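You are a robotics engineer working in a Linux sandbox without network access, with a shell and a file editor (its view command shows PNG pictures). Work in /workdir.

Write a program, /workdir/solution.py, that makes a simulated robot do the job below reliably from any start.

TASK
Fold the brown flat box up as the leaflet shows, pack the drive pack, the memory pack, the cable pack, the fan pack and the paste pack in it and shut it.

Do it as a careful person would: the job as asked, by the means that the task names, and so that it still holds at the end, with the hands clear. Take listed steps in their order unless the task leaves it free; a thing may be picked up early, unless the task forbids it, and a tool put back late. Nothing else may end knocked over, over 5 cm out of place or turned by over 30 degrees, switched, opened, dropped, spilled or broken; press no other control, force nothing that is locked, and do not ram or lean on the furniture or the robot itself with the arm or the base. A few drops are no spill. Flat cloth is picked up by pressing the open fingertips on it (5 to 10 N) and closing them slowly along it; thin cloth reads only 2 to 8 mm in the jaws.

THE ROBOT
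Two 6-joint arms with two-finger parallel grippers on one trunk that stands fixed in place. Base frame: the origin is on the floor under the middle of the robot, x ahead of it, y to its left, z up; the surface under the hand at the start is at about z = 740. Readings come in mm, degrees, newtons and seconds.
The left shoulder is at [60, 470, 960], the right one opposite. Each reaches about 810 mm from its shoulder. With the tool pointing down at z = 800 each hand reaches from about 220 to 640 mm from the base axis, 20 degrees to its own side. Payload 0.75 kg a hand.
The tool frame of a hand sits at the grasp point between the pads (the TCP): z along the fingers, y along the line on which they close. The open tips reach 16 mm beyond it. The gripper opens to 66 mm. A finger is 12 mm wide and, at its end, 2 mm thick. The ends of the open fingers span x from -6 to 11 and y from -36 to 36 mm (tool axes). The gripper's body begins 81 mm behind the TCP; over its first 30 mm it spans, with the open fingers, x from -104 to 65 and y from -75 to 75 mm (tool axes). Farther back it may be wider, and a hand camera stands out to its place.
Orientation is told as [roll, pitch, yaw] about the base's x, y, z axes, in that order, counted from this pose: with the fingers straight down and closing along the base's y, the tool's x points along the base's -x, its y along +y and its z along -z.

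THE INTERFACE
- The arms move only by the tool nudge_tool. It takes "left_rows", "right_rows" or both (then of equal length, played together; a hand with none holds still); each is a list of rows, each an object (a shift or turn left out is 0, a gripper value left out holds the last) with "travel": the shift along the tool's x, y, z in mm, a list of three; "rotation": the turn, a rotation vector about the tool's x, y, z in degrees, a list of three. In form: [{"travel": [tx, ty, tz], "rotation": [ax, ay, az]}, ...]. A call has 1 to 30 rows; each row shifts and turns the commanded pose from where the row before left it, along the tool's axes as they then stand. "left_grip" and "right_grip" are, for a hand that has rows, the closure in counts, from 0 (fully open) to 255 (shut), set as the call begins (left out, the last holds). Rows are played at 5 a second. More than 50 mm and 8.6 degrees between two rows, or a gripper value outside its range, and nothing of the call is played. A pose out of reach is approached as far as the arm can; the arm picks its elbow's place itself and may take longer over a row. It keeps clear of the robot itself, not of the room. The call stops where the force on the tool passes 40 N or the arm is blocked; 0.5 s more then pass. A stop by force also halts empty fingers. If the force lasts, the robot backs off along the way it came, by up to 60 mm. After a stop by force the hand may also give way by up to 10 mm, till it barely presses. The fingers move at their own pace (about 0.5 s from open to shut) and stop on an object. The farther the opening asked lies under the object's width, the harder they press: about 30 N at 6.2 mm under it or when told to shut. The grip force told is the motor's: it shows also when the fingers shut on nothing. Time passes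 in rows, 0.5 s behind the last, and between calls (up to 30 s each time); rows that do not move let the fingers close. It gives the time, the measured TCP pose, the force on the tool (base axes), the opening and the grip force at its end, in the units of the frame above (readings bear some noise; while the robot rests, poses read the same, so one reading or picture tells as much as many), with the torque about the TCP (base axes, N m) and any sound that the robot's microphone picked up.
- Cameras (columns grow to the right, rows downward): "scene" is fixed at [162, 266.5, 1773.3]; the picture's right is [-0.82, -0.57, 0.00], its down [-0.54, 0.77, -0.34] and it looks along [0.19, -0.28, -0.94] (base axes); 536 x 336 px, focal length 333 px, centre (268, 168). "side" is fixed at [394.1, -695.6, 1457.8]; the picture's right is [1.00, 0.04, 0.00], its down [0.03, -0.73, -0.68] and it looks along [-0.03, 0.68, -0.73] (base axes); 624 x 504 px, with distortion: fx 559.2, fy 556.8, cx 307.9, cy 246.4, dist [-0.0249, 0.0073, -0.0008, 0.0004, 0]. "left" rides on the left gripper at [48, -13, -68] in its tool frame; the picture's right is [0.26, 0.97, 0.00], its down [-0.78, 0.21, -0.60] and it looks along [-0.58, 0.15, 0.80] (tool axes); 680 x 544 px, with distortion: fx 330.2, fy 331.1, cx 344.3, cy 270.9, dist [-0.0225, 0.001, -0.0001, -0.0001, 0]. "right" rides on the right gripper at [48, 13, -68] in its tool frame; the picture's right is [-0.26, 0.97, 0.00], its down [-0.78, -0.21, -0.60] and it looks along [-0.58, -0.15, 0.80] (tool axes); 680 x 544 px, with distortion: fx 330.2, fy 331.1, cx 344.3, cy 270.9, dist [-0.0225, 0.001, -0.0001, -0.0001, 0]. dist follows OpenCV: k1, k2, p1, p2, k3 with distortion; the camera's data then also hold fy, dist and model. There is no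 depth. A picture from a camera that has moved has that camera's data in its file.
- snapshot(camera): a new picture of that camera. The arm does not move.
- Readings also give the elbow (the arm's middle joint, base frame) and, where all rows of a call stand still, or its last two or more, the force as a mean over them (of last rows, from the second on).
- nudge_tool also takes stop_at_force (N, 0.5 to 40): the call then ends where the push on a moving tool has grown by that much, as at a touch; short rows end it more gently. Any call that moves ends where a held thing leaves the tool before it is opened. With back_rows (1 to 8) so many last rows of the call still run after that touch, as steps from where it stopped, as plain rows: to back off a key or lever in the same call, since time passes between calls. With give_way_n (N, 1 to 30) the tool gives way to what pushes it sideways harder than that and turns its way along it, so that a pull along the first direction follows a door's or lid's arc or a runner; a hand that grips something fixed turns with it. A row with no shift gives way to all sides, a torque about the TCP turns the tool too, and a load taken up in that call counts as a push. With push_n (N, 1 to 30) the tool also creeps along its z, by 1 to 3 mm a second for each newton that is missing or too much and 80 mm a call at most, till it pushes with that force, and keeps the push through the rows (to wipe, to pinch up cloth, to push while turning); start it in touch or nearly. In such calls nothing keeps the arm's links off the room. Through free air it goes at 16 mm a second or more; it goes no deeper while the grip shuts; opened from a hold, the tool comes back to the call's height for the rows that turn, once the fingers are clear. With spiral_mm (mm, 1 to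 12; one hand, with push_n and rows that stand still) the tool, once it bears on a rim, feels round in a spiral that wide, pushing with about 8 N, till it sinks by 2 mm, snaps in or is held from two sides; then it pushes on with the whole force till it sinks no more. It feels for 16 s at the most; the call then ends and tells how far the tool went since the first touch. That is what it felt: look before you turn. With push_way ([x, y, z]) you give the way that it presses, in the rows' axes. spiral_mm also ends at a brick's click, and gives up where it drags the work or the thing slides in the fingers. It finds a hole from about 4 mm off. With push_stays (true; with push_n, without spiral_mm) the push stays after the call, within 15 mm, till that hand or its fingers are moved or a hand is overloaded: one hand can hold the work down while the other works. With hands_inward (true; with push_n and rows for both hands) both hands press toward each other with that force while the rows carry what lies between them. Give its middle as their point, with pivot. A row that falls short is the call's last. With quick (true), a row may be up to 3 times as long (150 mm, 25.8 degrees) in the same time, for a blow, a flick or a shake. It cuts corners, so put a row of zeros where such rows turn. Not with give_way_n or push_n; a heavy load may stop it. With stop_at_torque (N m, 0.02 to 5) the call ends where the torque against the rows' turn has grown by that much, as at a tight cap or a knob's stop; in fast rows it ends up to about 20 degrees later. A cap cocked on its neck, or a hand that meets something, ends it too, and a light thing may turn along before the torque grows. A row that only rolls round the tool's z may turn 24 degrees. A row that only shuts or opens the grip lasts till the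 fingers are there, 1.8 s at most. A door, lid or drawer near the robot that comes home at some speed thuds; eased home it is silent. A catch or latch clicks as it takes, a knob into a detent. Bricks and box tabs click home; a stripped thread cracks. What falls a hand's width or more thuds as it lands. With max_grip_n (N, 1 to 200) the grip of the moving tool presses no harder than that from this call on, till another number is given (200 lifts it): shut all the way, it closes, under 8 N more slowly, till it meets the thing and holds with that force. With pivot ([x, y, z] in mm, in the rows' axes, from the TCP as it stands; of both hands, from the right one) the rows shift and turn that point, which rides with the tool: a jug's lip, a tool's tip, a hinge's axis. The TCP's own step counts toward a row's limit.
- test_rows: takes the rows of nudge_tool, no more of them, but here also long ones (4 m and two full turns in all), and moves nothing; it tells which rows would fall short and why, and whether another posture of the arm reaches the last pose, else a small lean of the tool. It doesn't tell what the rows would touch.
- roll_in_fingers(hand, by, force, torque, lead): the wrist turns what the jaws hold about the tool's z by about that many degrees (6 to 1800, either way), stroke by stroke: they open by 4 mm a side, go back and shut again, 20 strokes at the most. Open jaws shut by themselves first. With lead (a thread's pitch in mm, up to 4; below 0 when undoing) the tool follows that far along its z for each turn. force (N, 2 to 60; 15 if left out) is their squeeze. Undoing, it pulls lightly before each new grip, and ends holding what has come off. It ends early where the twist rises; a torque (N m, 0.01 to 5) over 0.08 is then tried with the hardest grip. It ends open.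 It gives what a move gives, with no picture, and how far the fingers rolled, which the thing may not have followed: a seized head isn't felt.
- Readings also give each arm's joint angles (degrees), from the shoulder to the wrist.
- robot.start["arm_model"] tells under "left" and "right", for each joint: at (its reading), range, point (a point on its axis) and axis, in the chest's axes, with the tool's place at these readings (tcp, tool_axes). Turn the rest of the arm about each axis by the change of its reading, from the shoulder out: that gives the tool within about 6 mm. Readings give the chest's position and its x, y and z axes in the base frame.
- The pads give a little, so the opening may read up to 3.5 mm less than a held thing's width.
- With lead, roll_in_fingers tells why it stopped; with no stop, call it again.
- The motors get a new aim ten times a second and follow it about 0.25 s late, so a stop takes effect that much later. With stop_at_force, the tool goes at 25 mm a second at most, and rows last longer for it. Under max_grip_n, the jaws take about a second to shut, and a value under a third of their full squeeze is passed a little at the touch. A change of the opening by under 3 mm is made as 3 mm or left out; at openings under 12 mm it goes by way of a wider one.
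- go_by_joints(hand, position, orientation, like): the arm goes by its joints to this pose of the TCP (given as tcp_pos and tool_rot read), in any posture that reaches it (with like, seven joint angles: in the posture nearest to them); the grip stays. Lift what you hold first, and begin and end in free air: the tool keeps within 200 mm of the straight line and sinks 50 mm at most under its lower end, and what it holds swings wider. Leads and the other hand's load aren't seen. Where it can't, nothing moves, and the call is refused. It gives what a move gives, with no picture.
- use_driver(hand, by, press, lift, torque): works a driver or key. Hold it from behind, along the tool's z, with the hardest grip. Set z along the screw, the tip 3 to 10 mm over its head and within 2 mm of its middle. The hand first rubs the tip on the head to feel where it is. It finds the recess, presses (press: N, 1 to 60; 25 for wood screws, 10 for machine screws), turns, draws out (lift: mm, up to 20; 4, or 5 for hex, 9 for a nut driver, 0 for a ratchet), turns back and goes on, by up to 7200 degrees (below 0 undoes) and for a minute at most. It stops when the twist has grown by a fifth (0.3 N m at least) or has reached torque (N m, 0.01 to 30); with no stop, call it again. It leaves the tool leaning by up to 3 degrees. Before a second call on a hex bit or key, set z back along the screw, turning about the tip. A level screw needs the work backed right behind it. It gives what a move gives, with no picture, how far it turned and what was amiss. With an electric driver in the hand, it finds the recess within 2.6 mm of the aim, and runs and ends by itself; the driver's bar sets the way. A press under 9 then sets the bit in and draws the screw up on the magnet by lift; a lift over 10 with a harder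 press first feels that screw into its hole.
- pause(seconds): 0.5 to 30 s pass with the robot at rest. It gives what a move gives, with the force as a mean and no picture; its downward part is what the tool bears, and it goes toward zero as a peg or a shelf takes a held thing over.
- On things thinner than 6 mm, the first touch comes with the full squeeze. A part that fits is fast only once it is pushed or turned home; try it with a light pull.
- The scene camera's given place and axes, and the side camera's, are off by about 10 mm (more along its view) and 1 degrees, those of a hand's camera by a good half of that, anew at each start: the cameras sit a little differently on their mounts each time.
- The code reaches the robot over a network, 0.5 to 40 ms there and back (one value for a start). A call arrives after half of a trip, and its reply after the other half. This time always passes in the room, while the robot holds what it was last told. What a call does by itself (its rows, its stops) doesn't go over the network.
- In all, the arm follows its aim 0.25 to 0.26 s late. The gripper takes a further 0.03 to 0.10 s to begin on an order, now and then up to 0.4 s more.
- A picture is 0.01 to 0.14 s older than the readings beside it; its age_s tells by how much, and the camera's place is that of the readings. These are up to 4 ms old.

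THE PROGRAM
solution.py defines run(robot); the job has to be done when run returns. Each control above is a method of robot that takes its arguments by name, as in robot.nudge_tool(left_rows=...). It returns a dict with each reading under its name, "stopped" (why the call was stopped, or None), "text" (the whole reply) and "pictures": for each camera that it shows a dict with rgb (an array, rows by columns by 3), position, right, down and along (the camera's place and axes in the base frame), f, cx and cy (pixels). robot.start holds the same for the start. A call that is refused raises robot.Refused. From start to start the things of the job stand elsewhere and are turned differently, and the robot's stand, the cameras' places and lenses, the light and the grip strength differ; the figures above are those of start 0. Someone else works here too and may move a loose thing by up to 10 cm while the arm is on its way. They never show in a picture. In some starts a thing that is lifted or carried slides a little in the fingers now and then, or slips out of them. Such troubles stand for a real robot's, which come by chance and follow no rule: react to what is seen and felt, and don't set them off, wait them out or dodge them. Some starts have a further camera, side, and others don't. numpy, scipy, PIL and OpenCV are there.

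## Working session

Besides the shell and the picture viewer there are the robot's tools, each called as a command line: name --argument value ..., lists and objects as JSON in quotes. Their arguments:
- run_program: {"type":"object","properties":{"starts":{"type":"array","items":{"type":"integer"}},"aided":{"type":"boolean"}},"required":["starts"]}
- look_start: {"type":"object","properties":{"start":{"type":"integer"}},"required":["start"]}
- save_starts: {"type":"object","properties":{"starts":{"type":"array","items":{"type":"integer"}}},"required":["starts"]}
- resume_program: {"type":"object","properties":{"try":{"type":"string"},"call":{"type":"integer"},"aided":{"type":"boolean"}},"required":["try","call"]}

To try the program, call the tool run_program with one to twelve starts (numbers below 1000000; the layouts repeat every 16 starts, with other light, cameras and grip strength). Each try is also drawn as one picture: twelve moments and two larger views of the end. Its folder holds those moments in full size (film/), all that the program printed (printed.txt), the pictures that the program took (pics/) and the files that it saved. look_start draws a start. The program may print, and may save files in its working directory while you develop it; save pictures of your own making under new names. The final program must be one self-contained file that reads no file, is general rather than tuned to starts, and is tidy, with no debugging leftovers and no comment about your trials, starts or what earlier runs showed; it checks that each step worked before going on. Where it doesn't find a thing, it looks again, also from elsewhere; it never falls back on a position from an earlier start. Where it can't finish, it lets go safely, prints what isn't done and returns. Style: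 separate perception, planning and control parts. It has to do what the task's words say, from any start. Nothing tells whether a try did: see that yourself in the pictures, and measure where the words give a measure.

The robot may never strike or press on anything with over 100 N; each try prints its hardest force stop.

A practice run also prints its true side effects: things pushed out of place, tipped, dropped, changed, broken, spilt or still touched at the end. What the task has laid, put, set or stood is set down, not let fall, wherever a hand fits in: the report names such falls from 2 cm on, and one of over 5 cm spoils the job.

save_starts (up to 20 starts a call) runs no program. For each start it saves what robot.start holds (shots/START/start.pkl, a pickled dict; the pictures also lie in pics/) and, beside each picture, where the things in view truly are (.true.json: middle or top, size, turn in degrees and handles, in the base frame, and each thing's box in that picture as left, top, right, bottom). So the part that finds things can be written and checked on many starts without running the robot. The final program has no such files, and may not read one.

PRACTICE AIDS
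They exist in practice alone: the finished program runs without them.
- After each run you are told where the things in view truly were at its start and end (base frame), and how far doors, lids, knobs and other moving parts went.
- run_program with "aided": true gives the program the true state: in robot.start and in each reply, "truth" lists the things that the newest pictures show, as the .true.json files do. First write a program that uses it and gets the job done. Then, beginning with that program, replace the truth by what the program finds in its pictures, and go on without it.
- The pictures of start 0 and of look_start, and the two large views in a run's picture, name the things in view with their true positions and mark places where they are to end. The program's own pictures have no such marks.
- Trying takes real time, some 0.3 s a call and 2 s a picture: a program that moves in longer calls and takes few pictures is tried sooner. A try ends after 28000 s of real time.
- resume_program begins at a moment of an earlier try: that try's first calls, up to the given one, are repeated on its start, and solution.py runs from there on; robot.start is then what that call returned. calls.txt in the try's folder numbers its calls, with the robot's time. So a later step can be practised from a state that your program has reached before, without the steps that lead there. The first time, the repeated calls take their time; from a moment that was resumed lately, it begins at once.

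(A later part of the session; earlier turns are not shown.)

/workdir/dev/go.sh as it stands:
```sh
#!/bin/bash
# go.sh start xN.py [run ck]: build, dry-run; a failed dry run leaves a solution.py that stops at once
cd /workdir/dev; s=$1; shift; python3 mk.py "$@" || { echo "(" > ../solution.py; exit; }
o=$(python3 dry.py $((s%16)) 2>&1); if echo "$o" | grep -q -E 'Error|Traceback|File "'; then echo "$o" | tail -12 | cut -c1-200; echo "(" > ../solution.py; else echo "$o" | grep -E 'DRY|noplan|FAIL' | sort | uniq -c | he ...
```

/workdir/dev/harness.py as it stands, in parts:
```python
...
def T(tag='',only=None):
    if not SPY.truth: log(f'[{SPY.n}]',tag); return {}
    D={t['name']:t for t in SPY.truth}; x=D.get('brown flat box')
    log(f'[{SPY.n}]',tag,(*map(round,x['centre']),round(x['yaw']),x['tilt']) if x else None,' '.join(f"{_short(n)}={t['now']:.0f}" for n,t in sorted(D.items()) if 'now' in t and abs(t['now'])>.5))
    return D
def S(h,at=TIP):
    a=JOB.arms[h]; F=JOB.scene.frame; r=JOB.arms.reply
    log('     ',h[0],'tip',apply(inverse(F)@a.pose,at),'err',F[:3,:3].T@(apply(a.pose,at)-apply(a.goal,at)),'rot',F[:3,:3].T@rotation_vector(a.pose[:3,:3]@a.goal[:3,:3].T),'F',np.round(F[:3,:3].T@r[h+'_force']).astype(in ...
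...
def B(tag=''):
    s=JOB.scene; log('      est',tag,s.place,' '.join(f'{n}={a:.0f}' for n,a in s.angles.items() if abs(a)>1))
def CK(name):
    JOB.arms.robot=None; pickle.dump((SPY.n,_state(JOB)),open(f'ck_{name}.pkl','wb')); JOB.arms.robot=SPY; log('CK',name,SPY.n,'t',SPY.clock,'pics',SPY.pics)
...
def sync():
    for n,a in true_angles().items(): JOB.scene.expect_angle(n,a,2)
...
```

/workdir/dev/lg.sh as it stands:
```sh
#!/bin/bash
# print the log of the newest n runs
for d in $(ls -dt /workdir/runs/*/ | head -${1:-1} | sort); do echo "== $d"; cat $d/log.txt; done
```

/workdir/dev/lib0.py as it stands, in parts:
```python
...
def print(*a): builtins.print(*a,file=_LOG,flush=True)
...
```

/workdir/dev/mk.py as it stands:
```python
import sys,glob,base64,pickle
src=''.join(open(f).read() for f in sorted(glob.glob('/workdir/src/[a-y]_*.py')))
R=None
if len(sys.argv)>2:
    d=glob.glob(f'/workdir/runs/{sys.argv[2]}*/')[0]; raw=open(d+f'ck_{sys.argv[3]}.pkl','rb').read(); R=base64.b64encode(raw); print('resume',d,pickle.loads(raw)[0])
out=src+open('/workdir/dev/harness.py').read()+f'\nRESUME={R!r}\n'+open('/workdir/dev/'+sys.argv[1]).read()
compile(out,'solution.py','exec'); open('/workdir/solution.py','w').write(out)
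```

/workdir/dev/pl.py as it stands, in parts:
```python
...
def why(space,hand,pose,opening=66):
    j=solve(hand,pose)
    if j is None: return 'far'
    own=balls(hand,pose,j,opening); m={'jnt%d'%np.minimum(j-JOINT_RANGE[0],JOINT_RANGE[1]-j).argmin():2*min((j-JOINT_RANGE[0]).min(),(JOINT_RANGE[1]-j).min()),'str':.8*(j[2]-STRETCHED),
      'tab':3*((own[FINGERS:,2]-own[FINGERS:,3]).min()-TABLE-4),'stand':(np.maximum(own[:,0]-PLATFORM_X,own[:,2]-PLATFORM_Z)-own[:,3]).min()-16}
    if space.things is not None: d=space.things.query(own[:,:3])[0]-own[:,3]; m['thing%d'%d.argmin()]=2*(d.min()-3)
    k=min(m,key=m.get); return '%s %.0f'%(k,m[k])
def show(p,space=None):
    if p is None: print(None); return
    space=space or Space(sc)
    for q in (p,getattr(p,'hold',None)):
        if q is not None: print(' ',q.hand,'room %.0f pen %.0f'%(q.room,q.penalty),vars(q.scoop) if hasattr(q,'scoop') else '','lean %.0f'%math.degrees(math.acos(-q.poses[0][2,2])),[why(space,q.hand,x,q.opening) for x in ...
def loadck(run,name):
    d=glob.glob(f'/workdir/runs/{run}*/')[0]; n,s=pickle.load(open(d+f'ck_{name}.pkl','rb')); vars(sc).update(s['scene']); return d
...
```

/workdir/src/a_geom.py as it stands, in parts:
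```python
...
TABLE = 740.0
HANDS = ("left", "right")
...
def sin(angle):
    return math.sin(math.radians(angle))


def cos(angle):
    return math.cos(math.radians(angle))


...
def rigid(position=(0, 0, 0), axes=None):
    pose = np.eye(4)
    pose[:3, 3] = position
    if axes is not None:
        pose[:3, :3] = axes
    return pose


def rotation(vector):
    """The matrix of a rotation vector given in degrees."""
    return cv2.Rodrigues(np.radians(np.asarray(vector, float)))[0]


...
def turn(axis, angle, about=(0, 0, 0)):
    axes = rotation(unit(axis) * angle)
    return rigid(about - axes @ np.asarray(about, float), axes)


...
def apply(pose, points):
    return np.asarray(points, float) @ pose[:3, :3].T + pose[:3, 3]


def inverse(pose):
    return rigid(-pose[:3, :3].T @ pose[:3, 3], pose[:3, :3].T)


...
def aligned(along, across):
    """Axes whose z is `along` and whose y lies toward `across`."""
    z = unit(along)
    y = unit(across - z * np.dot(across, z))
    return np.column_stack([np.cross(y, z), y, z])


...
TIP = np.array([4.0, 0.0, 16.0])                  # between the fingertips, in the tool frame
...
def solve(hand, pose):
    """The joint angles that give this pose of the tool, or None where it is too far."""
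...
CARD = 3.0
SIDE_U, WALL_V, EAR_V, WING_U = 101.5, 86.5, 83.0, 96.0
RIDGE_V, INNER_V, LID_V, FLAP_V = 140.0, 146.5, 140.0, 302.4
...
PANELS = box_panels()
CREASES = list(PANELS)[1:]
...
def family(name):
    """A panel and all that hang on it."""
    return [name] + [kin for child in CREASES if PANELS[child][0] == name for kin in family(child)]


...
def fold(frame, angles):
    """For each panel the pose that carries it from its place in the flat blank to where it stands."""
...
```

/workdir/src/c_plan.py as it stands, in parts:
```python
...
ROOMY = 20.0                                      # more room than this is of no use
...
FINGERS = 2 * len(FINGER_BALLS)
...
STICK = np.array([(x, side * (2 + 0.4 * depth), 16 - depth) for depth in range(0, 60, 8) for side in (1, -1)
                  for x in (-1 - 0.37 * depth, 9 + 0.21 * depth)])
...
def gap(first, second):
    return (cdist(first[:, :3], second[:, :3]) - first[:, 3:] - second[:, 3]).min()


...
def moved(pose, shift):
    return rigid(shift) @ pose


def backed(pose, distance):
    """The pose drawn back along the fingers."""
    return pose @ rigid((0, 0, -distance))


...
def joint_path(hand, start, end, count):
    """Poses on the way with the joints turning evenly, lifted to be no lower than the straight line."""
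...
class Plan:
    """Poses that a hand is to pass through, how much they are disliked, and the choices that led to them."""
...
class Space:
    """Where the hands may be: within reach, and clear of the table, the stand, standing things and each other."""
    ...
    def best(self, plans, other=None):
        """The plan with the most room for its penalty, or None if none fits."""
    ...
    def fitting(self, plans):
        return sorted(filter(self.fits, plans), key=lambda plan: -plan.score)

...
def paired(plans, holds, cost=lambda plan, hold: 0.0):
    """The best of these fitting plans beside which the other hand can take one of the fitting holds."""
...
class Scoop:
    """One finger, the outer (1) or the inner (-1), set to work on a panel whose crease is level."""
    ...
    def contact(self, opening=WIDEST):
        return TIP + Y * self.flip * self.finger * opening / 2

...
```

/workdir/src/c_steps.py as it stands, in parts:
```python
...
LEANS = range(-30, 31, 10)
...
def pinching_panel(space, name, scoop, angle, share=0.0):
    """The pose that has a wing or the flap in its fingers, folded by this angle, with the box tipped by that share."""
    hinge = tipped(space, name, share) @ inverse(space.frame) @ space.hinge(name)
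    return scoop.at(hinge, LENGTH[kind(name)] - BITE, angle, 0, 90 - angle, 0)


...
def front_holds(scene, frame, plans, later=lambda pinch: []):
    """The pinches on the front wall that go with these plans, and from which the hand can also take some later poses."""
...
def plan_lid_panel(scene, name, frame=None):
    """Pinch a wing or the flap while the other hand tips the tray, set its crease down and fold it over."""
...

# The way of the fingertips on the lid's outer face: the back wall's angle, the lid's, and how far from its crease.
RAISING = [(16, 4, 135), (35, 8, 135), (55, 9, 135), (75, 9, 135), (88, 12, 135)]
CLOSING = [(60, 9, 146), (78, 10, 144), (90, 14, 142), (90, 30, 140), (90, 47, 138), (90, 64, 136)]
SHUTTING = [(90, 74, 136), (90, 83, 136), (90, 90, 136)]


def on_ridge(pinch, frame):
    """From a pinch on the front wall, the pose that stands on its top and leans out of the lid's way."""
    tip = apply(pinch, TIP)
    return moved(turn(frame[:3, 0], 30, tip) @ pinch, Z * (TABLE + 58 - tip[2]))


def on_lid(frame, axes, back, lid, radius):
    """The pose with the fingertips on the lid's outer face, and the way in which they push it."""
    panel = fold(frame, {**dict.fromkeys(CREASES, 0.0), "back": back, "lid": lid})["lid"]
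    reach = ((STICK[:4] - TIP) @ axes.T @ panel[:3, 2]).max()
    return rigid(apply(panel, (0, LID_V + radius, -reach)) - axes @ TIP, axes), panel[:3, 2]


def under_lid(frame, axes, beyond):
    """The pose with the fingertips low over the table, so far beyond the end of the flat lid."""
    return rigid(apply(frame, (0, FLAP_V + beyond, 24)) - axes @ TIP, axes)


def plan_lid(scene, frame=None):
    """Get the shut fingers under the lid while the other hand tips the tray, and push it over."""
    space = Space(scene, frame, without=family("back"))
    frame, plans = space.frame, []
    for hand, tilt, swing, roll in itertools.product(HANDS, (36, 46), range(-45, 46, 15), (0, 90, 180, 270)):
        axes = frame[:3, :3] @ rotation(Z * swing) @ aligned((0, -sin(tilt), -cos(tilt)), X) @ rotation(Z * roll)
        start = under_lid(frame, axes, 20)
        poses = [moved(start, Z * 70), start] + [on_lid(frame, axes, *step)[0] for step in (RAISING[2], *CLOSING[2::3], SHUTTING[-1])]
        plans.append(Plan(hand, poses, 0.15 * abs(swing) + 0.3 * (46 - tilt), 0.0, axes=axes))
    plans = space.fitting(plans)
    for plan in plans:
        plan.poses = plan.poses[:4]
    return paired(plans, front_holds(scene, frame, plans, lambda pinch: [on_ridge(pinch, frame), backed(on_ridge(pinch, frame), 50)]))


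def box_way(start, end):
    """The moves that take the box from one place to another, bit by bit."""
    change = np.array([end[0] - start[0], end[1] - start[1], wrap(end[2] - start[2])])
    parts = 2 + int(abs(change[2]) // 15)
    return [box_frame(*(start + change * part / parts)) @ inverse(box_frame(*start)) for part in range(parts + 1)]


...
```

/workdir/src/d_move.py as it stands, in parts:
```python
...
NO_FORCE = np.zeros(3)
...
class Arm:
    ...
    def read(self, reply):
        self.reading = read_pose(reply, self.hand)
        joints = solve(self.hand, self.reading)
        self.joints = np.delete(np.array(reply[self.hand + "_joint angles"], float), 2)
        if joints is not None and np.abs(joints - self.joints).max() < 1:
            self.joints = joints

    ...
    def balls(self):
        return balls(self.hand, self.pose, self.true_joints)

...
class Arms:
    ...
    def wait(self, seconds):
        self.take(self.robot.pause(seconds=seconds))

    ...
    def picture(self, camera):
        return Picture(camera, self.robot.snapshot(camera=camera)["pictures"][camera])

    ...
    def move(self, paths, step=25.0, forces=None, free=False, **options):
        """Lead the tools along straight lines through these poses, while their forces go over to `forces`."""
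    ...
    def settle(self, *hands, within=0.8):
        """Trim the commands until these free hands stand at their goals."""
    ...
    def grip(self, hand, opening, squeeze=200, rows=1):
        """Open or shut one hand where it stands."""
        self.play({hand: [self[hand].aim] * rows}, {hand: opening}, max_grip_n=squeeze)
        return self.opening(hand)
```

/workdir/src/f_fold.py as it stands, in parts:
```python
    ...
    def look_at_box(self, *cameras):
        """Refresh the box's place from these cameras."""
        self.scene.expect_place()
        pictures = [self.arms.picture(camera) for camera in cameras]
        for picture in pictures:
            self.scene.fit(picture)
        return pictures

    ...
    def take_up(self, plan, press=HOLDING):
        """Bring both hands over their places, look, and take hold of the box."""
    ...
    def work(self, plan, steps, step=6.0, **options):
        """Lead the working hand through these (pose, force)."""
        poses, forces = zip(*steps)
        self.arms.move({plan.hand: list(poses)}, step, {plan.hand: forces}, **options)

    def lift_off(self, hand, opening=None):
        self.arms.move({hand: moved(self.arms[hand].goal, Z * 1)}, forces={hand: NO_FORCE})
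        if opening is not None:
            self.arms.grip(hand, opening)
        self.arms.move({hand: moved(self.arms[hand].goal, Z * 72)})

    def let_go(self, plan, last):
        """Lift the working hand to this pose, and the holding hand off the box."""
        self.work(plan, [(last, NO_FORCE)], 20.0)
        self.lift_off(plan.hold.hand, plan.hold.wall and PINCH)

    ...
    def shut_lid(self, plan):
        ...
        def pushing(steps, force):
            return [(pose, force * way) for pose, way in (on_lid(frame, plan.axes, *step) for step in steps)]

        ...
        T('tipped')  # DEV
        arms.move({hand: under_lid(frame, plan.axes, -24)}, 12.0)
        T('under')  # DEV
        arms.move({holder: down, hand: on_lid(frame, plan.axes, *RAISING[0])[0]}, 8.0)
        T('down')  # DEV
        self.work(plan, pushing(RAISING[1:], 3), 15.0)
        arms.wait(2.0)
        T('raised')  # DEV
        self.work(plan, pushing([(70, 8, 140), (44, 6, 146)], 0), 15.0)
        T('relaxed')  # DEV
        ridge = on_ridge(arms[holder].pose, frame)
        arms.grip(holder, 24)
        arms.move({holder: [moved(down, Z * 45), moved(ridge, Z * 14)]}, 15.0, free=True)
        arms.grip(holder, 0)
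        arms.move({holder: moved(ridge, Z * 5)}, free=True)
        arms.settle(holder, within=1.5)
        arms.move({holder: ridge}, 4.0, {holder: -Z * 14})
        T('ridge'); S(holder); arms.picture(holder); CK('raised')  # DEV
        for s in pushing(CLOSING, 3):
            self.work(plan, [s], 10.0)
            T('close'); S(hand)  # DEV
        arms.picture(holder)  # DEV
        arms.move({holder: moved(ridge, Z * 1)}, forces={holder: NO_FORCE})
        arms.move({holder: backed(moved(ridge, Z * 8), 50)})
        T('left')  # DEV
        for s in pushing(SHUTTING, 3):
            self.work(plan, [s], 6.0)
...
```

View /workdir/v/a.png

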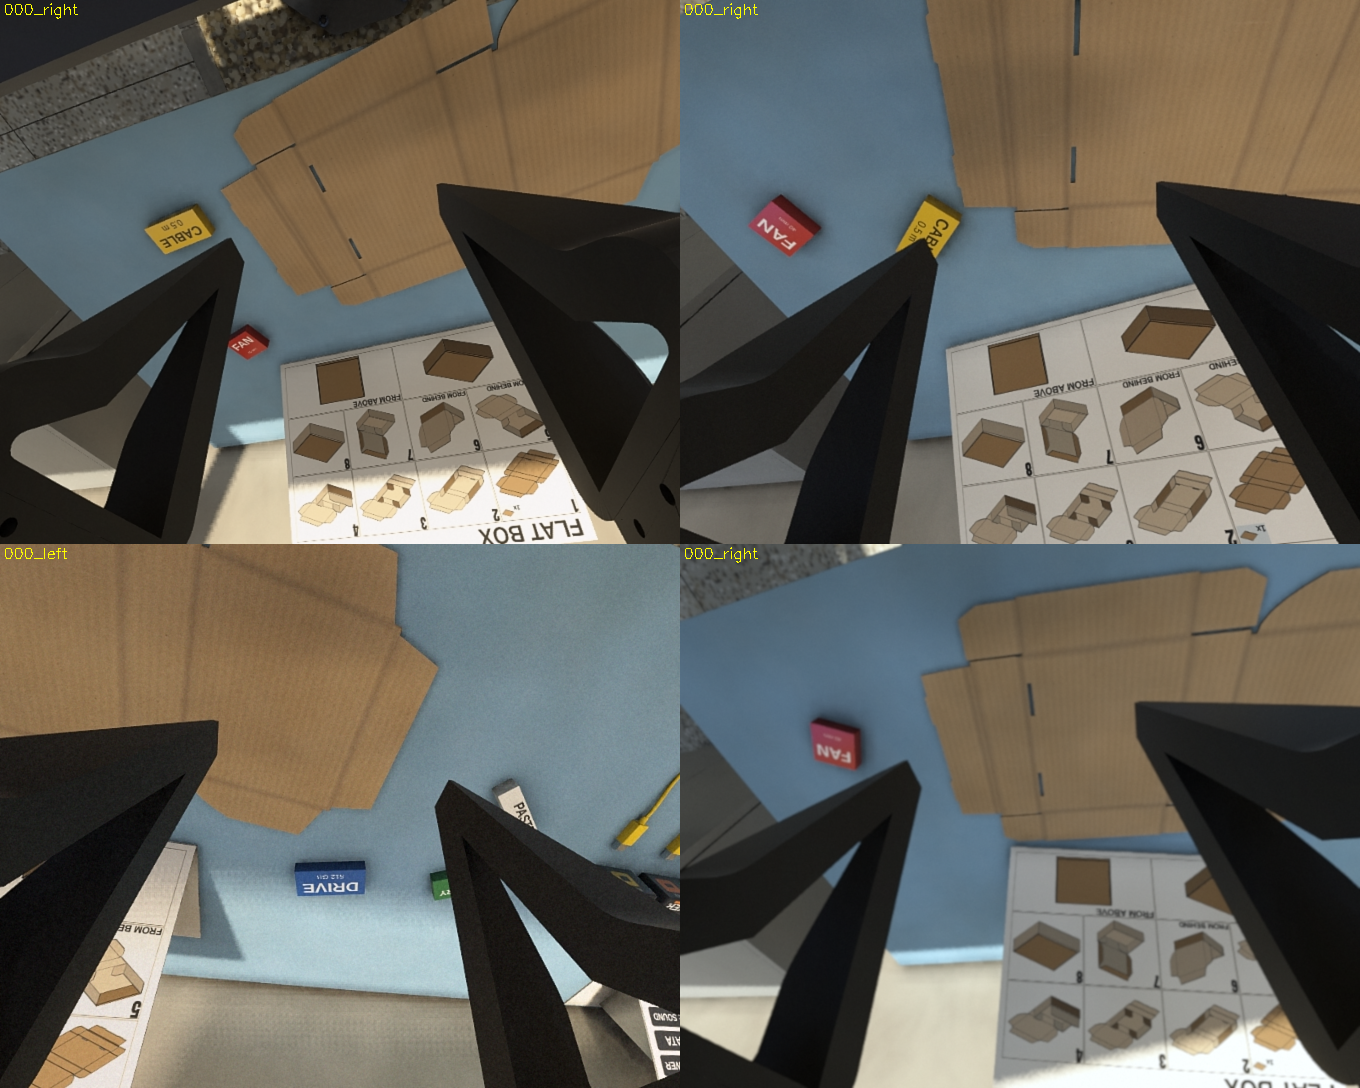

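```bash
cd /workdir
python3 - <<'E'
import re
p='/workdir/src/c_steps.py'; s=open(p).read()
a=s.index("# The way of the fingertips on the lid's outer face"); b=s.index("def box_way")
new='''# The way of the fingertips on the lid's outer face: the back wall's angle, the lid's, and how far from its crease.
RAISING = [(16, 4, 135), (35, 8, 135), (55, 9, 135), (75, 9, 135), (88, 12, 135)]
CLOSING = [(60, 9, 126), (78, 10, 124), (90, 14, 122), (90, 30, 120), (90, 44, 118), (90, 54, 116)]
AJAR = (90, 64, 115)
STRADDLE, NOTCH = 50.0, 18.0      # the openings that take the lid's front corner and its back corner
LID_CREASE = np.array([0.0, WALL_V, 55.0])


def on_ridge(pinch, frame):
    """From a pinch on the front wall, the pose that stands on its top and leans out of the lid's way."""
    tip = apply(pinch, TIP)
    return moved(turn(frame[:3, 0], 38, tip) @ pinch, Z * (TABLE + 58 - tip[2]))


def lid_panels(frame, back, lid, flap=0.0):
    return fold(frame, {**dict.fromkeys(CREASES, 0.0), "back": back, "lid": lid, "flap": flap})


def on_lid(frame, axes, back, lid, radius, along=0.0):
    """The pose with the fingertips on the lid's outer face, and the way in which they push it."""
    panel = lid_panels(frame, back, lid)["lid"]
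    reach = ((STICK[:4] - TIP) @ axes.T @ panel[:3, 2]).max()
    return rigid(apply(panel, (along, LID_V + radius, -reach)) - axes @ TIP, axes), panel[:3, 2]


def under_lid(frame, axes, beyond):
    """The pose with the fingertips low over the table, so far beyond the end of the flat lid."""
    return rigid(apply(frame, (0, FLAP_V + beyond, 24)) - axes @ TIP, axes)


def on_flap(lid, flap, radius=25.0):
    """A point on the flap's outer face, in the box's frame."""
    return apply(lid_panels(np.eye(4), 90, lid, flap)["flap"], (0, FLAP_V + radius, 0))


def astride_lid(frame, scoop, lid, point):
    """The pose with one fingertip at this point before the flap and the other on the lid."""
    below = np.dot(LID_CREASE - point, (0, cos(lid), sin(lid))) + CARD / 2
    tilt = math.degrees(math.asin(below / STRADDLE)) - (90 - lid)
    axes = rotation(X * tilt) @ aligned(rotation(Y * scoop.lean) @ -Z, -Y * scoop.flip)
    return frame @ rigid(point + X * scoop.along + Z * 4.5 * abs(sin(scoop.lean)) - axes @ scoop.contact(STRADDLE), axes)


def on_corner(frame, along, lean, flip):
    """The pose that has the lid's crease in the notch between the fingertips."""
    axes = rotation(X * -34) @ aligned(rotation(Y * lean) @ -Z, Y * flip)
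    return frame @ rigid(LID_CREASE + (along, 1.5, 1.5) + 5 * axes[:, 2] - axes @ TIP, axes)


def plan_lid(scene, frame=None):
    """One hand raises and pushes the lid, then holds its crease; the other holds the tray, then tucks the flap in."""
    space = Space(scene, frame, without=family("back"))
    frame, plans = space.frame, []
    for hand, tilt, swing, flip in itertools.product(HANDS, (36, 46), range(-45, 46, 15), (1, -1)):
        axes = frame[:3, :3] @ rotation(Z * swing) @ aligned((0, -sin(tilt), -cos(tilt)), Y * flip)
        start = under_lid(frame, axes, 20)
        poses = [moved(start, Z * 70), start] + [on_lid(frame, axes, *step)[0] for step in (RAISING[2], CLOSING[2], AJAR)]
        corner = space.best(Plan(hand, [poses[-1], on_corner(frame, 0, lean, flip)], 0.2 * abs(lean), NOTCH) for lean in LEANS)
        if corner is not None:
            plans.append(Plan(hand, poses, 0.15 * abs(swing) + 0.3 * (46 - tilt) + ROOMY - corner.score, 0.0,
                              axes=axes, corner=corner.poses[-1]))
    plans = space.fitting(plans)
    for plan in plans:
        plan.poses = plan.poses[:4]
    plan = paired(plans, front_holds(scene, frame, plans, lambda pinch: [on_ridge(pinch, frame), backed(on_ridge(pinch, frame), 50)]))
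    if plan is None:
        return None
    pusher = on_lid(frame, plan.axes, *AJAR)[0]
    hand, tucks = plan.hold.hand, []
    for along, lean, flip in itertools.product((-40, 40), LEANS, (1, -1)):
        scoop = Scoop(along, lean, flip)
        poses = [astride_lid(frame, scoop, lid, on_flap(lid, flap)) for lid, flap in ((66, 55), (79, 110))]
        poses += [astride_lid(frame, scoop, 91, np.array([0, -WALL_V, 64]))]
        tucks.append(Plan(hand, [plan.hold.poses[-1], *poses], 0.2 * abs(lean), STRADDLE, scoop=scoop))
    pusher = balls(plan.hand, pusher, solve(plan.hand, pusher), 0.0)
    plan.tuck = Space(scene, frame, without=list(PANELS)).best(tucks, pusher[FINGERS:])
    return plan.tuck and plan


'''
s=s[:a]+new+s[b:]
open(p,'w').write(s)
p='/workdir/src/f_fold.py'; s=open(p).read()
a=s.index("        for s in pushing(CLOSING, 3):")
new='''        self.work(plan, pushing(CLOSING, 3), 12.0)
        T('close'); S(hand); arms.picture(holder)  # DEV
        arms.move({holder: moved(ridge, Z * 1)}, forces={holder: NO_FORCE})
        arms.move({holder: backed(moved(ridge, Z * 8), 50)})
        self.work(plan, pushing([AJAR], 3), 8.0)
        T('ajar'); S(hand); CK('ajar')  # DEV
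        self.tuck_flap(plan, frame)

    def tuck_flap(self, plan, frame):
        arms, hand, tuck = self.arms, plan.hand, plan.tuck

        def astride(lid, point, back=0.0, down=0.0):
            return astride_lid(frame, tuck.scoop, lid, np.asarray(point, float)), frame[:3, :3] @ (0, back, -down)

        first = astride(66, on_flap(66, 52))[0]
        arms[tuck.hand].contact = c = tuck.scoop.contact(STRADDLE)
        clear = moved(arms[tuck.hand].goal, Z * 65)
        arms.move({tuck.hand: [clear, *joint_path(tuck.hand, clear, moved(first, Z * 30), 4), moved(first, Z * 8)]},
                  free=True, openings={tuck.hand: STRADDLE})
        arms.settle(tuck.hand, within=1.5)
        self.work(tuck, [astride(67, on_flap(67, 52), 0, 2)], 4.0)
        T('astride'); S(tuck.hand, c); arms.picture(tuck.hand)  # DEV
        arms.move({hand: [backed(arms[hand].goal, 30), backed(plan.corner, 40), backed(plan.corner, 12)]},
                  forces={hand: NO_FORCE}, free=True, openings={hand: NOTCH})
        arms.settle(hand, within=1.5)
        T('behind'); S(hand)  # DEV
        arms.move({hand: plan.corner}, 4.0, {hand: frame[:3, :3] @ (0, -5, -19)})
        T('corner'); S(hand); arms.picture(hand); CK('corner')  # DEV
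        for s in [astride(67, on_flap(67, 70), 1, 3), astride(67, on_flap(67, 90), 9, 4), astride(68, on_flap(68, 110), 11, 4),
                  astride(73, on_flap(73, 110), 11, 4), astride(79, on_flap(79, 110), 11, 4),
                  astride(83, (0, -WALL_V, 64), 0, 5), astride(91, (0, -WALL_V, 64), 0, 10), astride(91, (0, -WALL_V, 64), 0, 18)]:
            self.work(tuck, [s], 5.0)
            T('tuck'); S(tuck.hand, c)  # DEV
        arms.picture(tuck.hand); CK('tucked')  # DEV
        self.lift_off(tuck.hand)
        T('off')  # DEV
        arms.move({hand: backed(plan.corner, 1)}, forces={hand: NO_FORCE})
        arms.move({hand: backed(plan.corner, 60)})
        T('free')  # DEV
'''
s=s[:a]+new
open(p,'w').write(s)
E
cat > dev/x18.py <<'E'
def main(j):
    n='flap'; arms=j.arms
    p=plan_lid_panel(j.scene,n); sp=Space(j.scene,angles={'back':0,'lid':0}); p.poses[0]=backed(pinching_panel(sp,n,p.scoop,100),60); j.take_up(p,0)
    sp=Space(j.scene,angles={'back':0,'lid':0}); h=p.hand; arms[h].contact=TIP
    arms.move({h:pinching_panel(sp,n,p.scoop,100)},15.0,free=True); arms.grip(h,0,rows=2)
    j.work(p,[(pinching_panel(sp,n,p.scoop,a),-Z*4) for a in (85,70,56)],10.0); arms.wait(4); T('back')
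    j.work(p,[(pinching_panel(sp,n,p.scoop,68),NO_FORCE)],10.0); arms.grip(h,30); j.let_go(p,backed(arms[h].goal,55)); T('flap'); sync(); j.look_at_box(h,'scene'); B(); CK('flap')
    p=plan_lid(j.scene); j.shut_lid(p); j.arms.wait(15); T('waited'); j.arms.picture('right'); j.arms.picture('left')
E
cat > /tmp/t.py <<'E'
exec(open('/workdir/dev/pl.py').read())
loadck('046','wings'); t=time.time(); p=plan_lid(sc); print(time.time()-t); show(p); show(p.tuck,Space(sc,without=list(PANELS))); print(vars(p.tuck.scoop))
F=inverse(sc.frame)
for x in p.tuck.poses: print(apply(F@x,p.tuck.scoop.contact(50)),apply(F@x,TIP-Y*p.tuck.scoop.flip*25),100*(F@x)[:3,2],solve('right',x))
print(apply(F@p.corner,TIP),100*(F@p.corner)[:3,2],solve('left',p.corner), solve('left',p.poses[-1]))
E
python3 /tmp/t.py
```

```text
0.24260783195495605
  left room 20 pen 0  lean 46 ['jnt2 74', 'thing5 40', 'jnt4 59', 'jnt4 51']
  right room 19 pen 0  lean 0 ['thing7 19', 'str 41', 'thing5 20', 'str 60']
  right room 3 pen 6 {'along': -40, 'lean': -30, 'flip': 1, 'finger': 1} lean 38 ['str 60', 'stand 45', 'jnt4 5', 'stand 3']
{'along': -40, 'lean': -30, 'flip': 1, 'finger': 1}
[ -0. -94. 113.] [  -0. -134.   82.] [  0.  62. -79.] [ 25.  27. 103.  50.  50. -17.]
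[-40. -84. 112.] [-40. -34. 113.] [ 50.   1. -87.] [  59.   20.  108.  -38.   38. -101.]
[-40. -70.  63.] [-40. -23.  80.] [ 50.  29. -82.] [ 54.  22. 119. -60.  11. -72.]
[-40. -86.  66.] [-40. -37.  57.] [ 50. -17. -85.] [ 62.  30. 103. -45.  46. -97.]
[-0. 85. 52.] [ -0. -56. -83.] [45. 36. 96. 46. 28. 15.] [44. 24. 94. 53. 34. 14.]
```

```bash
cd /workdir; cat > /tmp/t.py <<'E'
exec(open('/workdir/dev/pl.py').read())
loadck('046','wings'); p=plan_lid(sc); frame=sc.frame; sp=Space(sc,without=list(PANELS))
pusher = on_lid(frame, p.axes, *AJAR)[0]; pb=balls(p.hand, pusher, solve(p.hand, pusher), 0.0)
for along,lean,flip in itertools.product((-40,40),(-30,-15,0,15,30),(1,-1)):
    s=Scoop(along,lean,flip); poses=[astride_lid(frame,s,lid,on_flap(lid,flap)) for lid,flap in ((66,55),(79,110))]+[astride_lid(frame,s,91,np.array([0,-WALL_V,64]))]
    g=lambda x:gap(balls('right',x,solve('right',x),50),pb[FINGERS:]) if solve('right',x) is not None else -99
    print(along,lean,flip,[why(sp,'right',x,50) for x in poses],'%.0f'%g(poses[0]),solve('right',poses[1]))
E
python3 /tmp/t.py
```

```text
-40 -30 1 ['stand 45', 'jnt4 5', 'stand 3'] 32 [ 54.  22. 119. -60.  11. -72.]
-40 -30 -1 ['jnt4 60', 'jnt4 5', 'stand 59'] 31 [ 53.  22. 118. -54.  11. 101.]
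-40 -15 1 ['str 56', 'jnt4 30', 'stand 26'] 21 [  48.   23.  110.   12.   23. -148.]
-40 -15 -1 ['str 55', 'jnt4 32', 'str 50'] 6 [ 47.  24. 109.  13.  24.  31.]
-40 0 1 ['str 47', 'jnt5 18', 'str 42'] -7 [  43.   28.   99.   24.   43. -161.]
-40 0 -1 ['str 45', 'str 55', 'str 40'] 1 [42. 29. 97. 23. 44. 19.]
-40 15 1 ['str 35', 'jnt5 11', 'str 30'] 3 [  39.   36.   85.   27.   64. -165.]
-40 15 -1 ['str 34', 'str 44', 'str 28'] -2 [39. 38. 83. 27. 65. 16.]
-40 30 1 ['str 22', 'jnt5 11', 'str 15'] -3 [  37.   47.   69.   30.   85. -165.]
-40 30 -1 ['str 20', 'str 31', 'str 12'] 5 [37. 49. 66. 30. 86. 16.]
40 -30 1 ['str 53', 'jnt4 9', 'str 48'] 2 [  46.   29.  104.  -22.   12. -116.]
40 -30 -1 ['str 51', 'jnt4 11', 'str 47'] 2 [ 46.  30. 103. -19.  13.  60.]
40 -15 1 ['str 42', 'jnt5 31', 'str 37'] -3 [  42.   32.   93.   14.   32. -154.]
40 -15 -1 ['str 41', 'jnt4 50', 'str 36'] -1 [41. 33. 91. 14. 33. 25.]
40 0 1 ['str 29', 'jnt5 17', 'str 23'] 2 [  38.   39.   79.   21.   54. -162.]
40 0 -1 ['str 27', 'str 39', 'str 20'] 1 [37. 41. 76. 21. 55. 18.]
40 15 1 ['str 10', 'jnt5 15', 'str -4'] -4 [  35.   50.   59.   25.   77. -163.]
40 15 -1 ['str 5', 'str 22', 'far'] 8 [35. 52. 56. 25. 79. 18.]
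40 30 1 ['far', 'jnt1 -3', 'far'] -99 [  33.   70.   24.   30.  106. -157.]
40 30 -1 ['far', 'far', 'far'] -99 None
```

```bash
cd /workdir; python3 - <<'E'
p='/workdir/src/c_steps.py'; s=open(p).read()
s=s.replace("RAISING = [(16, 4, 135), (35, 8, 135), (55, 9, 135), (75, 9, 135), (88, 12, 135)]","RAISING = [(16, 4, 135), (35, 8, 125), (55, 9, 115), (75, 9, 110), (88, 12, 105)]")
s=s.replace("CLOSING = [(60, 9, 126), (78, 10, 124), (90, 14, 122), (90, 30, 120), (90, 44, 118), (90, 54, 116)]","CLOSING = [(60, 9, 96), (78, 10, 94), (90, 14, 92), (90, 30, 90), (90, 44, 88), (90, 54, 86)]")
s=s.replace("AJAR = (90, 64, 115)","AJAR = (90, 64, 85)").replace("STRADDLE, NOTCH = 50.0","STRADDLE, NOTCH = 45.0")
open(p,'w').write(s)
p='/workdir/src/f_fold.py'; s=open(p).read()
s=s.replace("pushing([(70, 8, 140), (44, 6, 146)], 0)","pushing([(70, 8, 100), (44, 6, 98)], 0)").replace("pushing(CLOSING, 3), 12.0","pushing(CLOSING, 4), 10.0").replace("pushing([AJAR], 3)","pushing([AJAR], 4)")
open(p,'w').write(s)
E
sed -i 's/,50)/,45)/g' /tmp/t.py; python3 /tmp/t.py | head -14; dev/go.sh 1 x18.py 046 wings
```

```text
-40 -30 1 ['stand 46', 'jnt4 -4', 'stand 3'] 56 [ 53.  21. 121. -81.   6. -50.]
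-40 -30 -1 ['jnt4 53', 'jnt4 -4', 'str 58'] 46 [ 52.  21. 120. -71.   6. 119.]
-40 -15 1 ['str 58', 'jnt5 20', 'stand 25'] 36 [  46.   22.  113.   25.   20. -160.]
-40 -15 -1 ['str 57', 'jnt4 26', 'str 50'] 29 [ 45.  23. 111.  25.  21.  19.]
-40 0 1 ['str 49', 'jnt5 4', 'str 41'] 25 [  41.   28.  102.   30.   41. -168.]
-40 0 -1 ['str 47', 'str 58', 'str 40'] 26 [ 41.  29. 100.  30.  42.  12.]
-40 15 1 ['str 38', 'jnt5 1', 'str 29'] 30 [  38.   36.   88.   31.   63. -170.]
-40 15 -1 ['str 36', 'str 46', 'str 28'] 27 [37. 37. 86. 31. 63. 10.]
-40 30 1 ['str 25', 'jnt5 2', 'str 14'] 24 [  36.   46.   72.   33.   83. -169.]
-40 30 -1 ['str 23', 'str 33', 'str 12'] 26 [36. 48. 69. 33. 84. 11.]
40 -30 1 ['jnt4 55', 'jnt4 -1', 'str 48'] 31 [  45.   29.  106.   -9.    8. -128.]
40 -30 -1 ['str 53', 'jnt4 1', 'str 47'] 28 [ 44.  29. 105.  -5.   9.  47.]
40 -15 1 ['str 45', 'jnt5 14', 'str 37'] 24 [  40.   32.   96.   23.   29. -163.]
40 -15 -1 ['str 43', 'jnt4 44', 'str 35'] 27 [39. 32. 94. 23. 30. 17.]
resume /workdir/runs/046_start1/ 408
built
```

resume_program --try "046_start1" --call 408 --aided true

```text
start 1: the program ran to its end; ended at 649 s after 65 calls; force stops 0; side effects: flat box lid is still touched; picture: runs/047_start1/film.png
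truly, at the start (base frame, mm): brown flat box middle [411.0, -69.0, 741.0], turned -12.0 degrees; drive pack middle [428.0, 339.0, 748.0], turned -74.0 degrees; brown flat box inside top [412.0, -67.0, 743.0], turned -12.0 degrees; memory pack middle [293.0, 329.0, 748.0], turned -3.0 degrees; cable pack middle [481.0, -332.0, 749.0], turned -141.0 degrees; fan pack middle [430.0, -488.0, 749.0], turned 110.0 degrees; paste pack middle [575.0, 380.0, 749.0], turned -101.0 degrees; brown flat box front wall middle [388.0, -180.0, 741.0], turned to -0.0 degrees (shut 90.0, open 0.0); brown flat box wall top middle [381.0, -209.0, 741.0], turned to -0.0 degrees (shut 90.0, open 0.0); brown flat box inner wall middle [375.0, -238.0, 741.0], turned to -0.0 degrees (shut 90.0, open 0.0); brown flat box left front ear middle [263.0, -153.0, 741.0], turned to -0.0 degrees (shut 90.0, open 0.0); brown flat box left lid wing middle [343.0, 175.0, 741.0], turned to 0.0 degrees (shut 90.0, open 0.0); brown flat box right front ear middle [513.0, -206.0, 741.0], turned to -0.0 degrees (shut 90.0, open 0.0); brown flat box left side middle [286.0, -42.0, 741.0], turned to 0.0 degrees (shut 90.0, open 0.0); brown flat box left back ear middle [309.0, 68.0, 741.0], turned to 0.0 degrees (shut 90.0, open 0.0); brown flat box right side middle [537.0, -96.0, 741.0], turned to 0.0 degrees (shut 90.0, open 0.0)
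truly, at the end (base frame, mm): brown flat box middle [406.0, -61.0, 742.0], turned 9.0 degrees; drive pack middle [440.0, 403.0, 748.0], turned -81.0 degrees; memory pack middle [283.0, 329.0, 748.0], turned -15.0 degrees; cable pack middle [481.0, -332.0, 749.0], turned -141.0 degrees; fan pack middle [430.0, -488.0, 749.0], turned 110.0 degrees; paste pack middle [575.0, 380.0, 749.0], turned -101.0 degrees; brown flat box lid flap middle [417.0, -132.0, 872.0], turned to 36.9 degrees (shut 90.0, open 0.0); brown flat box back wall middle [393.0, 27.0, 768.0], turned to 84.8 degrees (shut 90.0, open 0.0); brown flat box left lid wing middle [312.0, -68.0, 819.0], turned to 98.8 degrees (shut 90.0, open 0.0); brown flat box lid middle [403.0, -41.0, 835.0], turned to 65.4 degrees (shut 90.0, open 0.0); brown flat box wall top middle [419.0, -144.0, 795.0], turned to 82.0 degrees (shut 90.0, open 0.0); brown flat box right back ear middle [466.0, 30.0, 769.0], turned to 94.7 degrees (shut 90.0, open 0.0); brown flat box front wall middle [419.0, -147.0, 768.0], turned to 89.5 degrees (shut 90.0, open 0.0); brown flat box left side middle [305.0, -76.0, 768.0], turned to 88.9 degrees (shut 90.0, open 0.0); brown flat box right lid wing middle [498.0, -39.0, 819.0], turned to 98.9 degrees (shut 90.0, open 0.0); brown flat box right side middle [507.0, -46.0, 768.0], turned to 88.9 degrees (shut 90.0, open 0.0)
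truly, parts that move: brown flat box front wall turns from 90 (shut) to 0 (open) degrees: -0 at the start, -0 to 90.5 on the way, 89.5 at the end; brown flat box wall top turns from 90 (shut) to 0 (open) degrees: -0 at the start, -0 to 82 on the way, 82 at the end; brown flat box inner wall turns from 90 (shut) to 0 (open) degrees: -0 at the start, -0 to 102 on the way, 97.1 at the end; brown flat box left front ear turns from 90 (shut) to 0 (open) degrees: -0 at the start, -0 to -0 on the way, -0 at the end; brown flat box left lid wing turns from 90 (shut) to 0 (open) degrees: 0 at the start, 0 to 167.8 on the way, 98.8 at the end; brown flat box right front ear turns from 90 (shut) to 0 (open) degrees: -0 at the start, -0 to 90.5 on the way, 89.6 at the end; brown flat box left side turns from 90 (shut) to 0 (open) degrees: 0 at the start, 0 to 88.9 on the way, 88.9 at the end; brown flat box left back ear turns from 90 (shut) to 0 (open) degrees: 0 at the start, 0 to 103.2 on the way, 94.7 at the end
```

```bash
cd /workdir; dev/lg.sh | sed 's/fwall=90 //; s/innerwall=10. //; s/walltop=[78]. *//; s/[-+]fear=90 //g' | cut -c1-200
```

```text
== /workdir/runs/047_start1/
left room 20.0 pen 0.0 hold front 18.9 0.0
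pinch 8.2 33.0
      est held [402.7 -50.2   8.2] front=91 ridge=78 inner=101 back=2 flap=100 side+=90 front ear+=87 back ear+=96 wing+=101 side-=89 front ear-=87 back ear-=96 wing-=99
[414] held (403, -53, 741, 8, 0) -wing=99 -side=89 lid=-1 flap=102 +wing=99 +side=89 
[418] back (402, -52, 741, 8, 0) -wing=99 -side=89 lid=-2 flap=57 +wing=99 +side=89 
[424] flap (402, -52, 741, 8, 0) -wing=99 -side=89 lid=-2 flap=82 +wing=99 +side=89 
      est  [404.  -48.6   8.4] front=89 ridge=78 inner=101 back=1 flap=82 side+=91 front ear+=87 back ear+=97 wing+=102 side-=89 front ear-=87 back ear-=96 wing-=99
CK flap 426 t 574.0 pics 5
left room 20.0 pen 0.0 hold front 17.7 0.0
pinch 8.2 33.2
      est held [402.9 -48.    8.3] front=89 ridge=77 inner=101 flap=82 side+=90 front ear+=87 back ear+=97 wing+=100 side-=89 front ear-=87 back ear-=96 wing-=99
[432] held (402, -52, 741, 8, 0) -side=89 lid=-2 flap=82 +wing=99 +side=89 
[433] tipped (403, -55, 758, 7, 11) -side=89 lid=-2 flap=82 +wing=99 +side=89 
[434] under (403, -55, 758, 7, 11) -wing=99 lid=-2 flap=82 +wing=99 +side=89 
[435] down (405, -53, 745, 8, 0) -wing=99 lid=10 flap=83 +wing=99 +side=89 
[437] raised (405, -54, 744, 8, 0) -wing=99 lid=9 flap=83 +wing=99 +side=89 
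[438] relaxed (404, -53, 743, 8, 1) -wing=99 lid=2 flap=83 +wing=99 +side=89 
[443] ridge (404, -53, 741, 8, 0) -wing=99 lid=2 flap=83 +wing=99 +side=89 
      r tip [  2.  -85.3  55.5] err [-0.7 -0.3 -2.5] rot [-0.   0.1 -0.2] F [-3 -2 19] w 0.0 23.9
CK raised 444 t 598.5 pics 9
[445] close (404, -53, 741, 8, 0) bwall=91 -wing=99 lid=53 flap=83 +wing=99 
      l tip [ -1.2  16.5 106.1] err [-1.2 -1.5 -1. ] rot [0.1 0.1 0.2] F [-4  8  4] w 0.0 25.7
[449] ajar (404, -54, 741, 8, 0) bwall=91 -wing=99 lid=65 flap=83 +bear=96 +wing=99 
      l tip [-1.9  9.6 90.7] err [-1.9 -1.5 -3.6] rot [ 0.3  0.2 -0.1] F [-3  7  4] w 0.0 26.1
CK ajar 449 t 606.4 pics 10
[453] astride (404, -54, 741, 8, 0) bwall=91 -wing=99 lid=67 flap=83 +bear=96 +wing=99 
      r tip [-41.2 -87.  106.4] err [-1.2 -1.4 -2.8] rot [-0.3  0.3 -0.3] F [3 2 4] w 44.7 0.1
[455] behind (402, -50, 742, 8, 0) bwall=90 -bear=96 -wing=99 lid=69 flap=83 +bear=96 
      l tip [ 0.7 91.  63.5] err [-0.3 -0.1  1.2] rot [0.1 0.3 0.3] F [-5  6  4] w 18.0 0.1
[456] corner (404, -55, 741, 8, 0) bwall=91 -bear=101 -wing=99 lid=74 flap=83 +bear=101 
      l tip [-1.4 84.3 51.4] err [-2.3 -0.1 -0.9] rot [-0.1 -0.  -0.2] F [-7 14 23] w 18.8 2.6
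CK corner 457 t 619.3 pics 12
[458] tuck (404, -55, 741, 8, 0) bwall=91 -bear=103 -wing=99 -side=89 lid=74 flap=83 +bear=103 
      r tip [-42.4 -79.9 102. ] err [-2.4  1.3 -0.7] rot [ 0.2 -0.1  0.1] F [ 7  7 -3] w 44.7 0.1
[459] tuck (404, -55, 741, 8, 0) bwall=91 -bear=103 -wing=99 -side=89 lid=74 flap=83 +bear=103 
      r tip [-50.4 -57.1  96.3] err [-10.4  17.   -1.3] rot [ 0.9 -0.   1.9] F [0 0 3] w 44.7 0.1
[460] tuck (404, -55, 741, 8, 0) bwall=91 -bear=103 -wing=99 -side=89 lid=74 flap=83 +bear=103 
      r tip [-51.4 -47.8  93.7] err [-11.4  18.6   1.3] rot [ 1.1 -0.6  2.1] F [-4 -6  2] w 44.7 0.2
[461] tuck (404, -55, 741, 8, 0) bwall=91 -bear=100 -wing=99 -side=89 lid=74 flap=82 +bear=100 
      r tip [-50.8 -39.7  90.5] err [-10.8  29.3  11.5] rot [ 1.9 -1.4  3. ] F [-3 -1 15] w 44.5 0.1
[462] tuck (405, -55, 741, 8, 0) bwall=88 fwall=89 -bear=97 -wing=99 -side=89 lid=78 flap=77 +bear=97 
      r tip [-47.6 -34.6  88.3] err [-7.6 35.8 25.7] rot [ 2.7 -2.9  3.4] F [-7 -5 33] w 43.5 0.2
[463] tuck (405, -57, 741, 9, 0) bwall=91 -bear=99 -wing=99 -side=89 lid=87 flap=26 +bear=99 
      r tip [-48.  -74.8  64.9] err [-8.  11.7 -0.6] rot [ 0.7 -0.   1.2] F [-4  0  7] w 43.8 0.1
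[464] tuck (405, -57, 741, 9, 0) bwall=91 -bear=99 -wing=99 -side=89 lid=88 flap=11 +bear=99 
      r tip [-47.3 -76.1  69.6] err [-7.3 10.4  4.1] rot [ 1.  -0.2  0.5] F [-9 -6 21] w 44.0 0.1
[465] tuck (405, -57, 741, 9, 0) bwall=91 -bear=99 -wing=99 -side=89 lid=88 flap=6 +bear=99 
      r tip [-47.3 -76.1  69.2] err [-7.3 10.4  3.7] rot [ 1.  -0.2  0.4] F [-8 -4 27] w 44.1 0.1
CK tucked 466 t 629.0 pics 13
[468] off (405, -57, 741, 9, 0) bwall=91 innerwall=97 -bear=99 -wing=99 lid=87 flap=27 +bear=99 
[470] free (406, -61, 741, 9, 0) bwall=85 innerwall=97 -bear=95 -wing=99 lid=65 flap=37 +bear=95 
[471] waited (406, -61, 742, 9, 0) bwall=85 innerwall=97 -bear=95 -wing=99 lid=65 flap=37 +bear=95 
```

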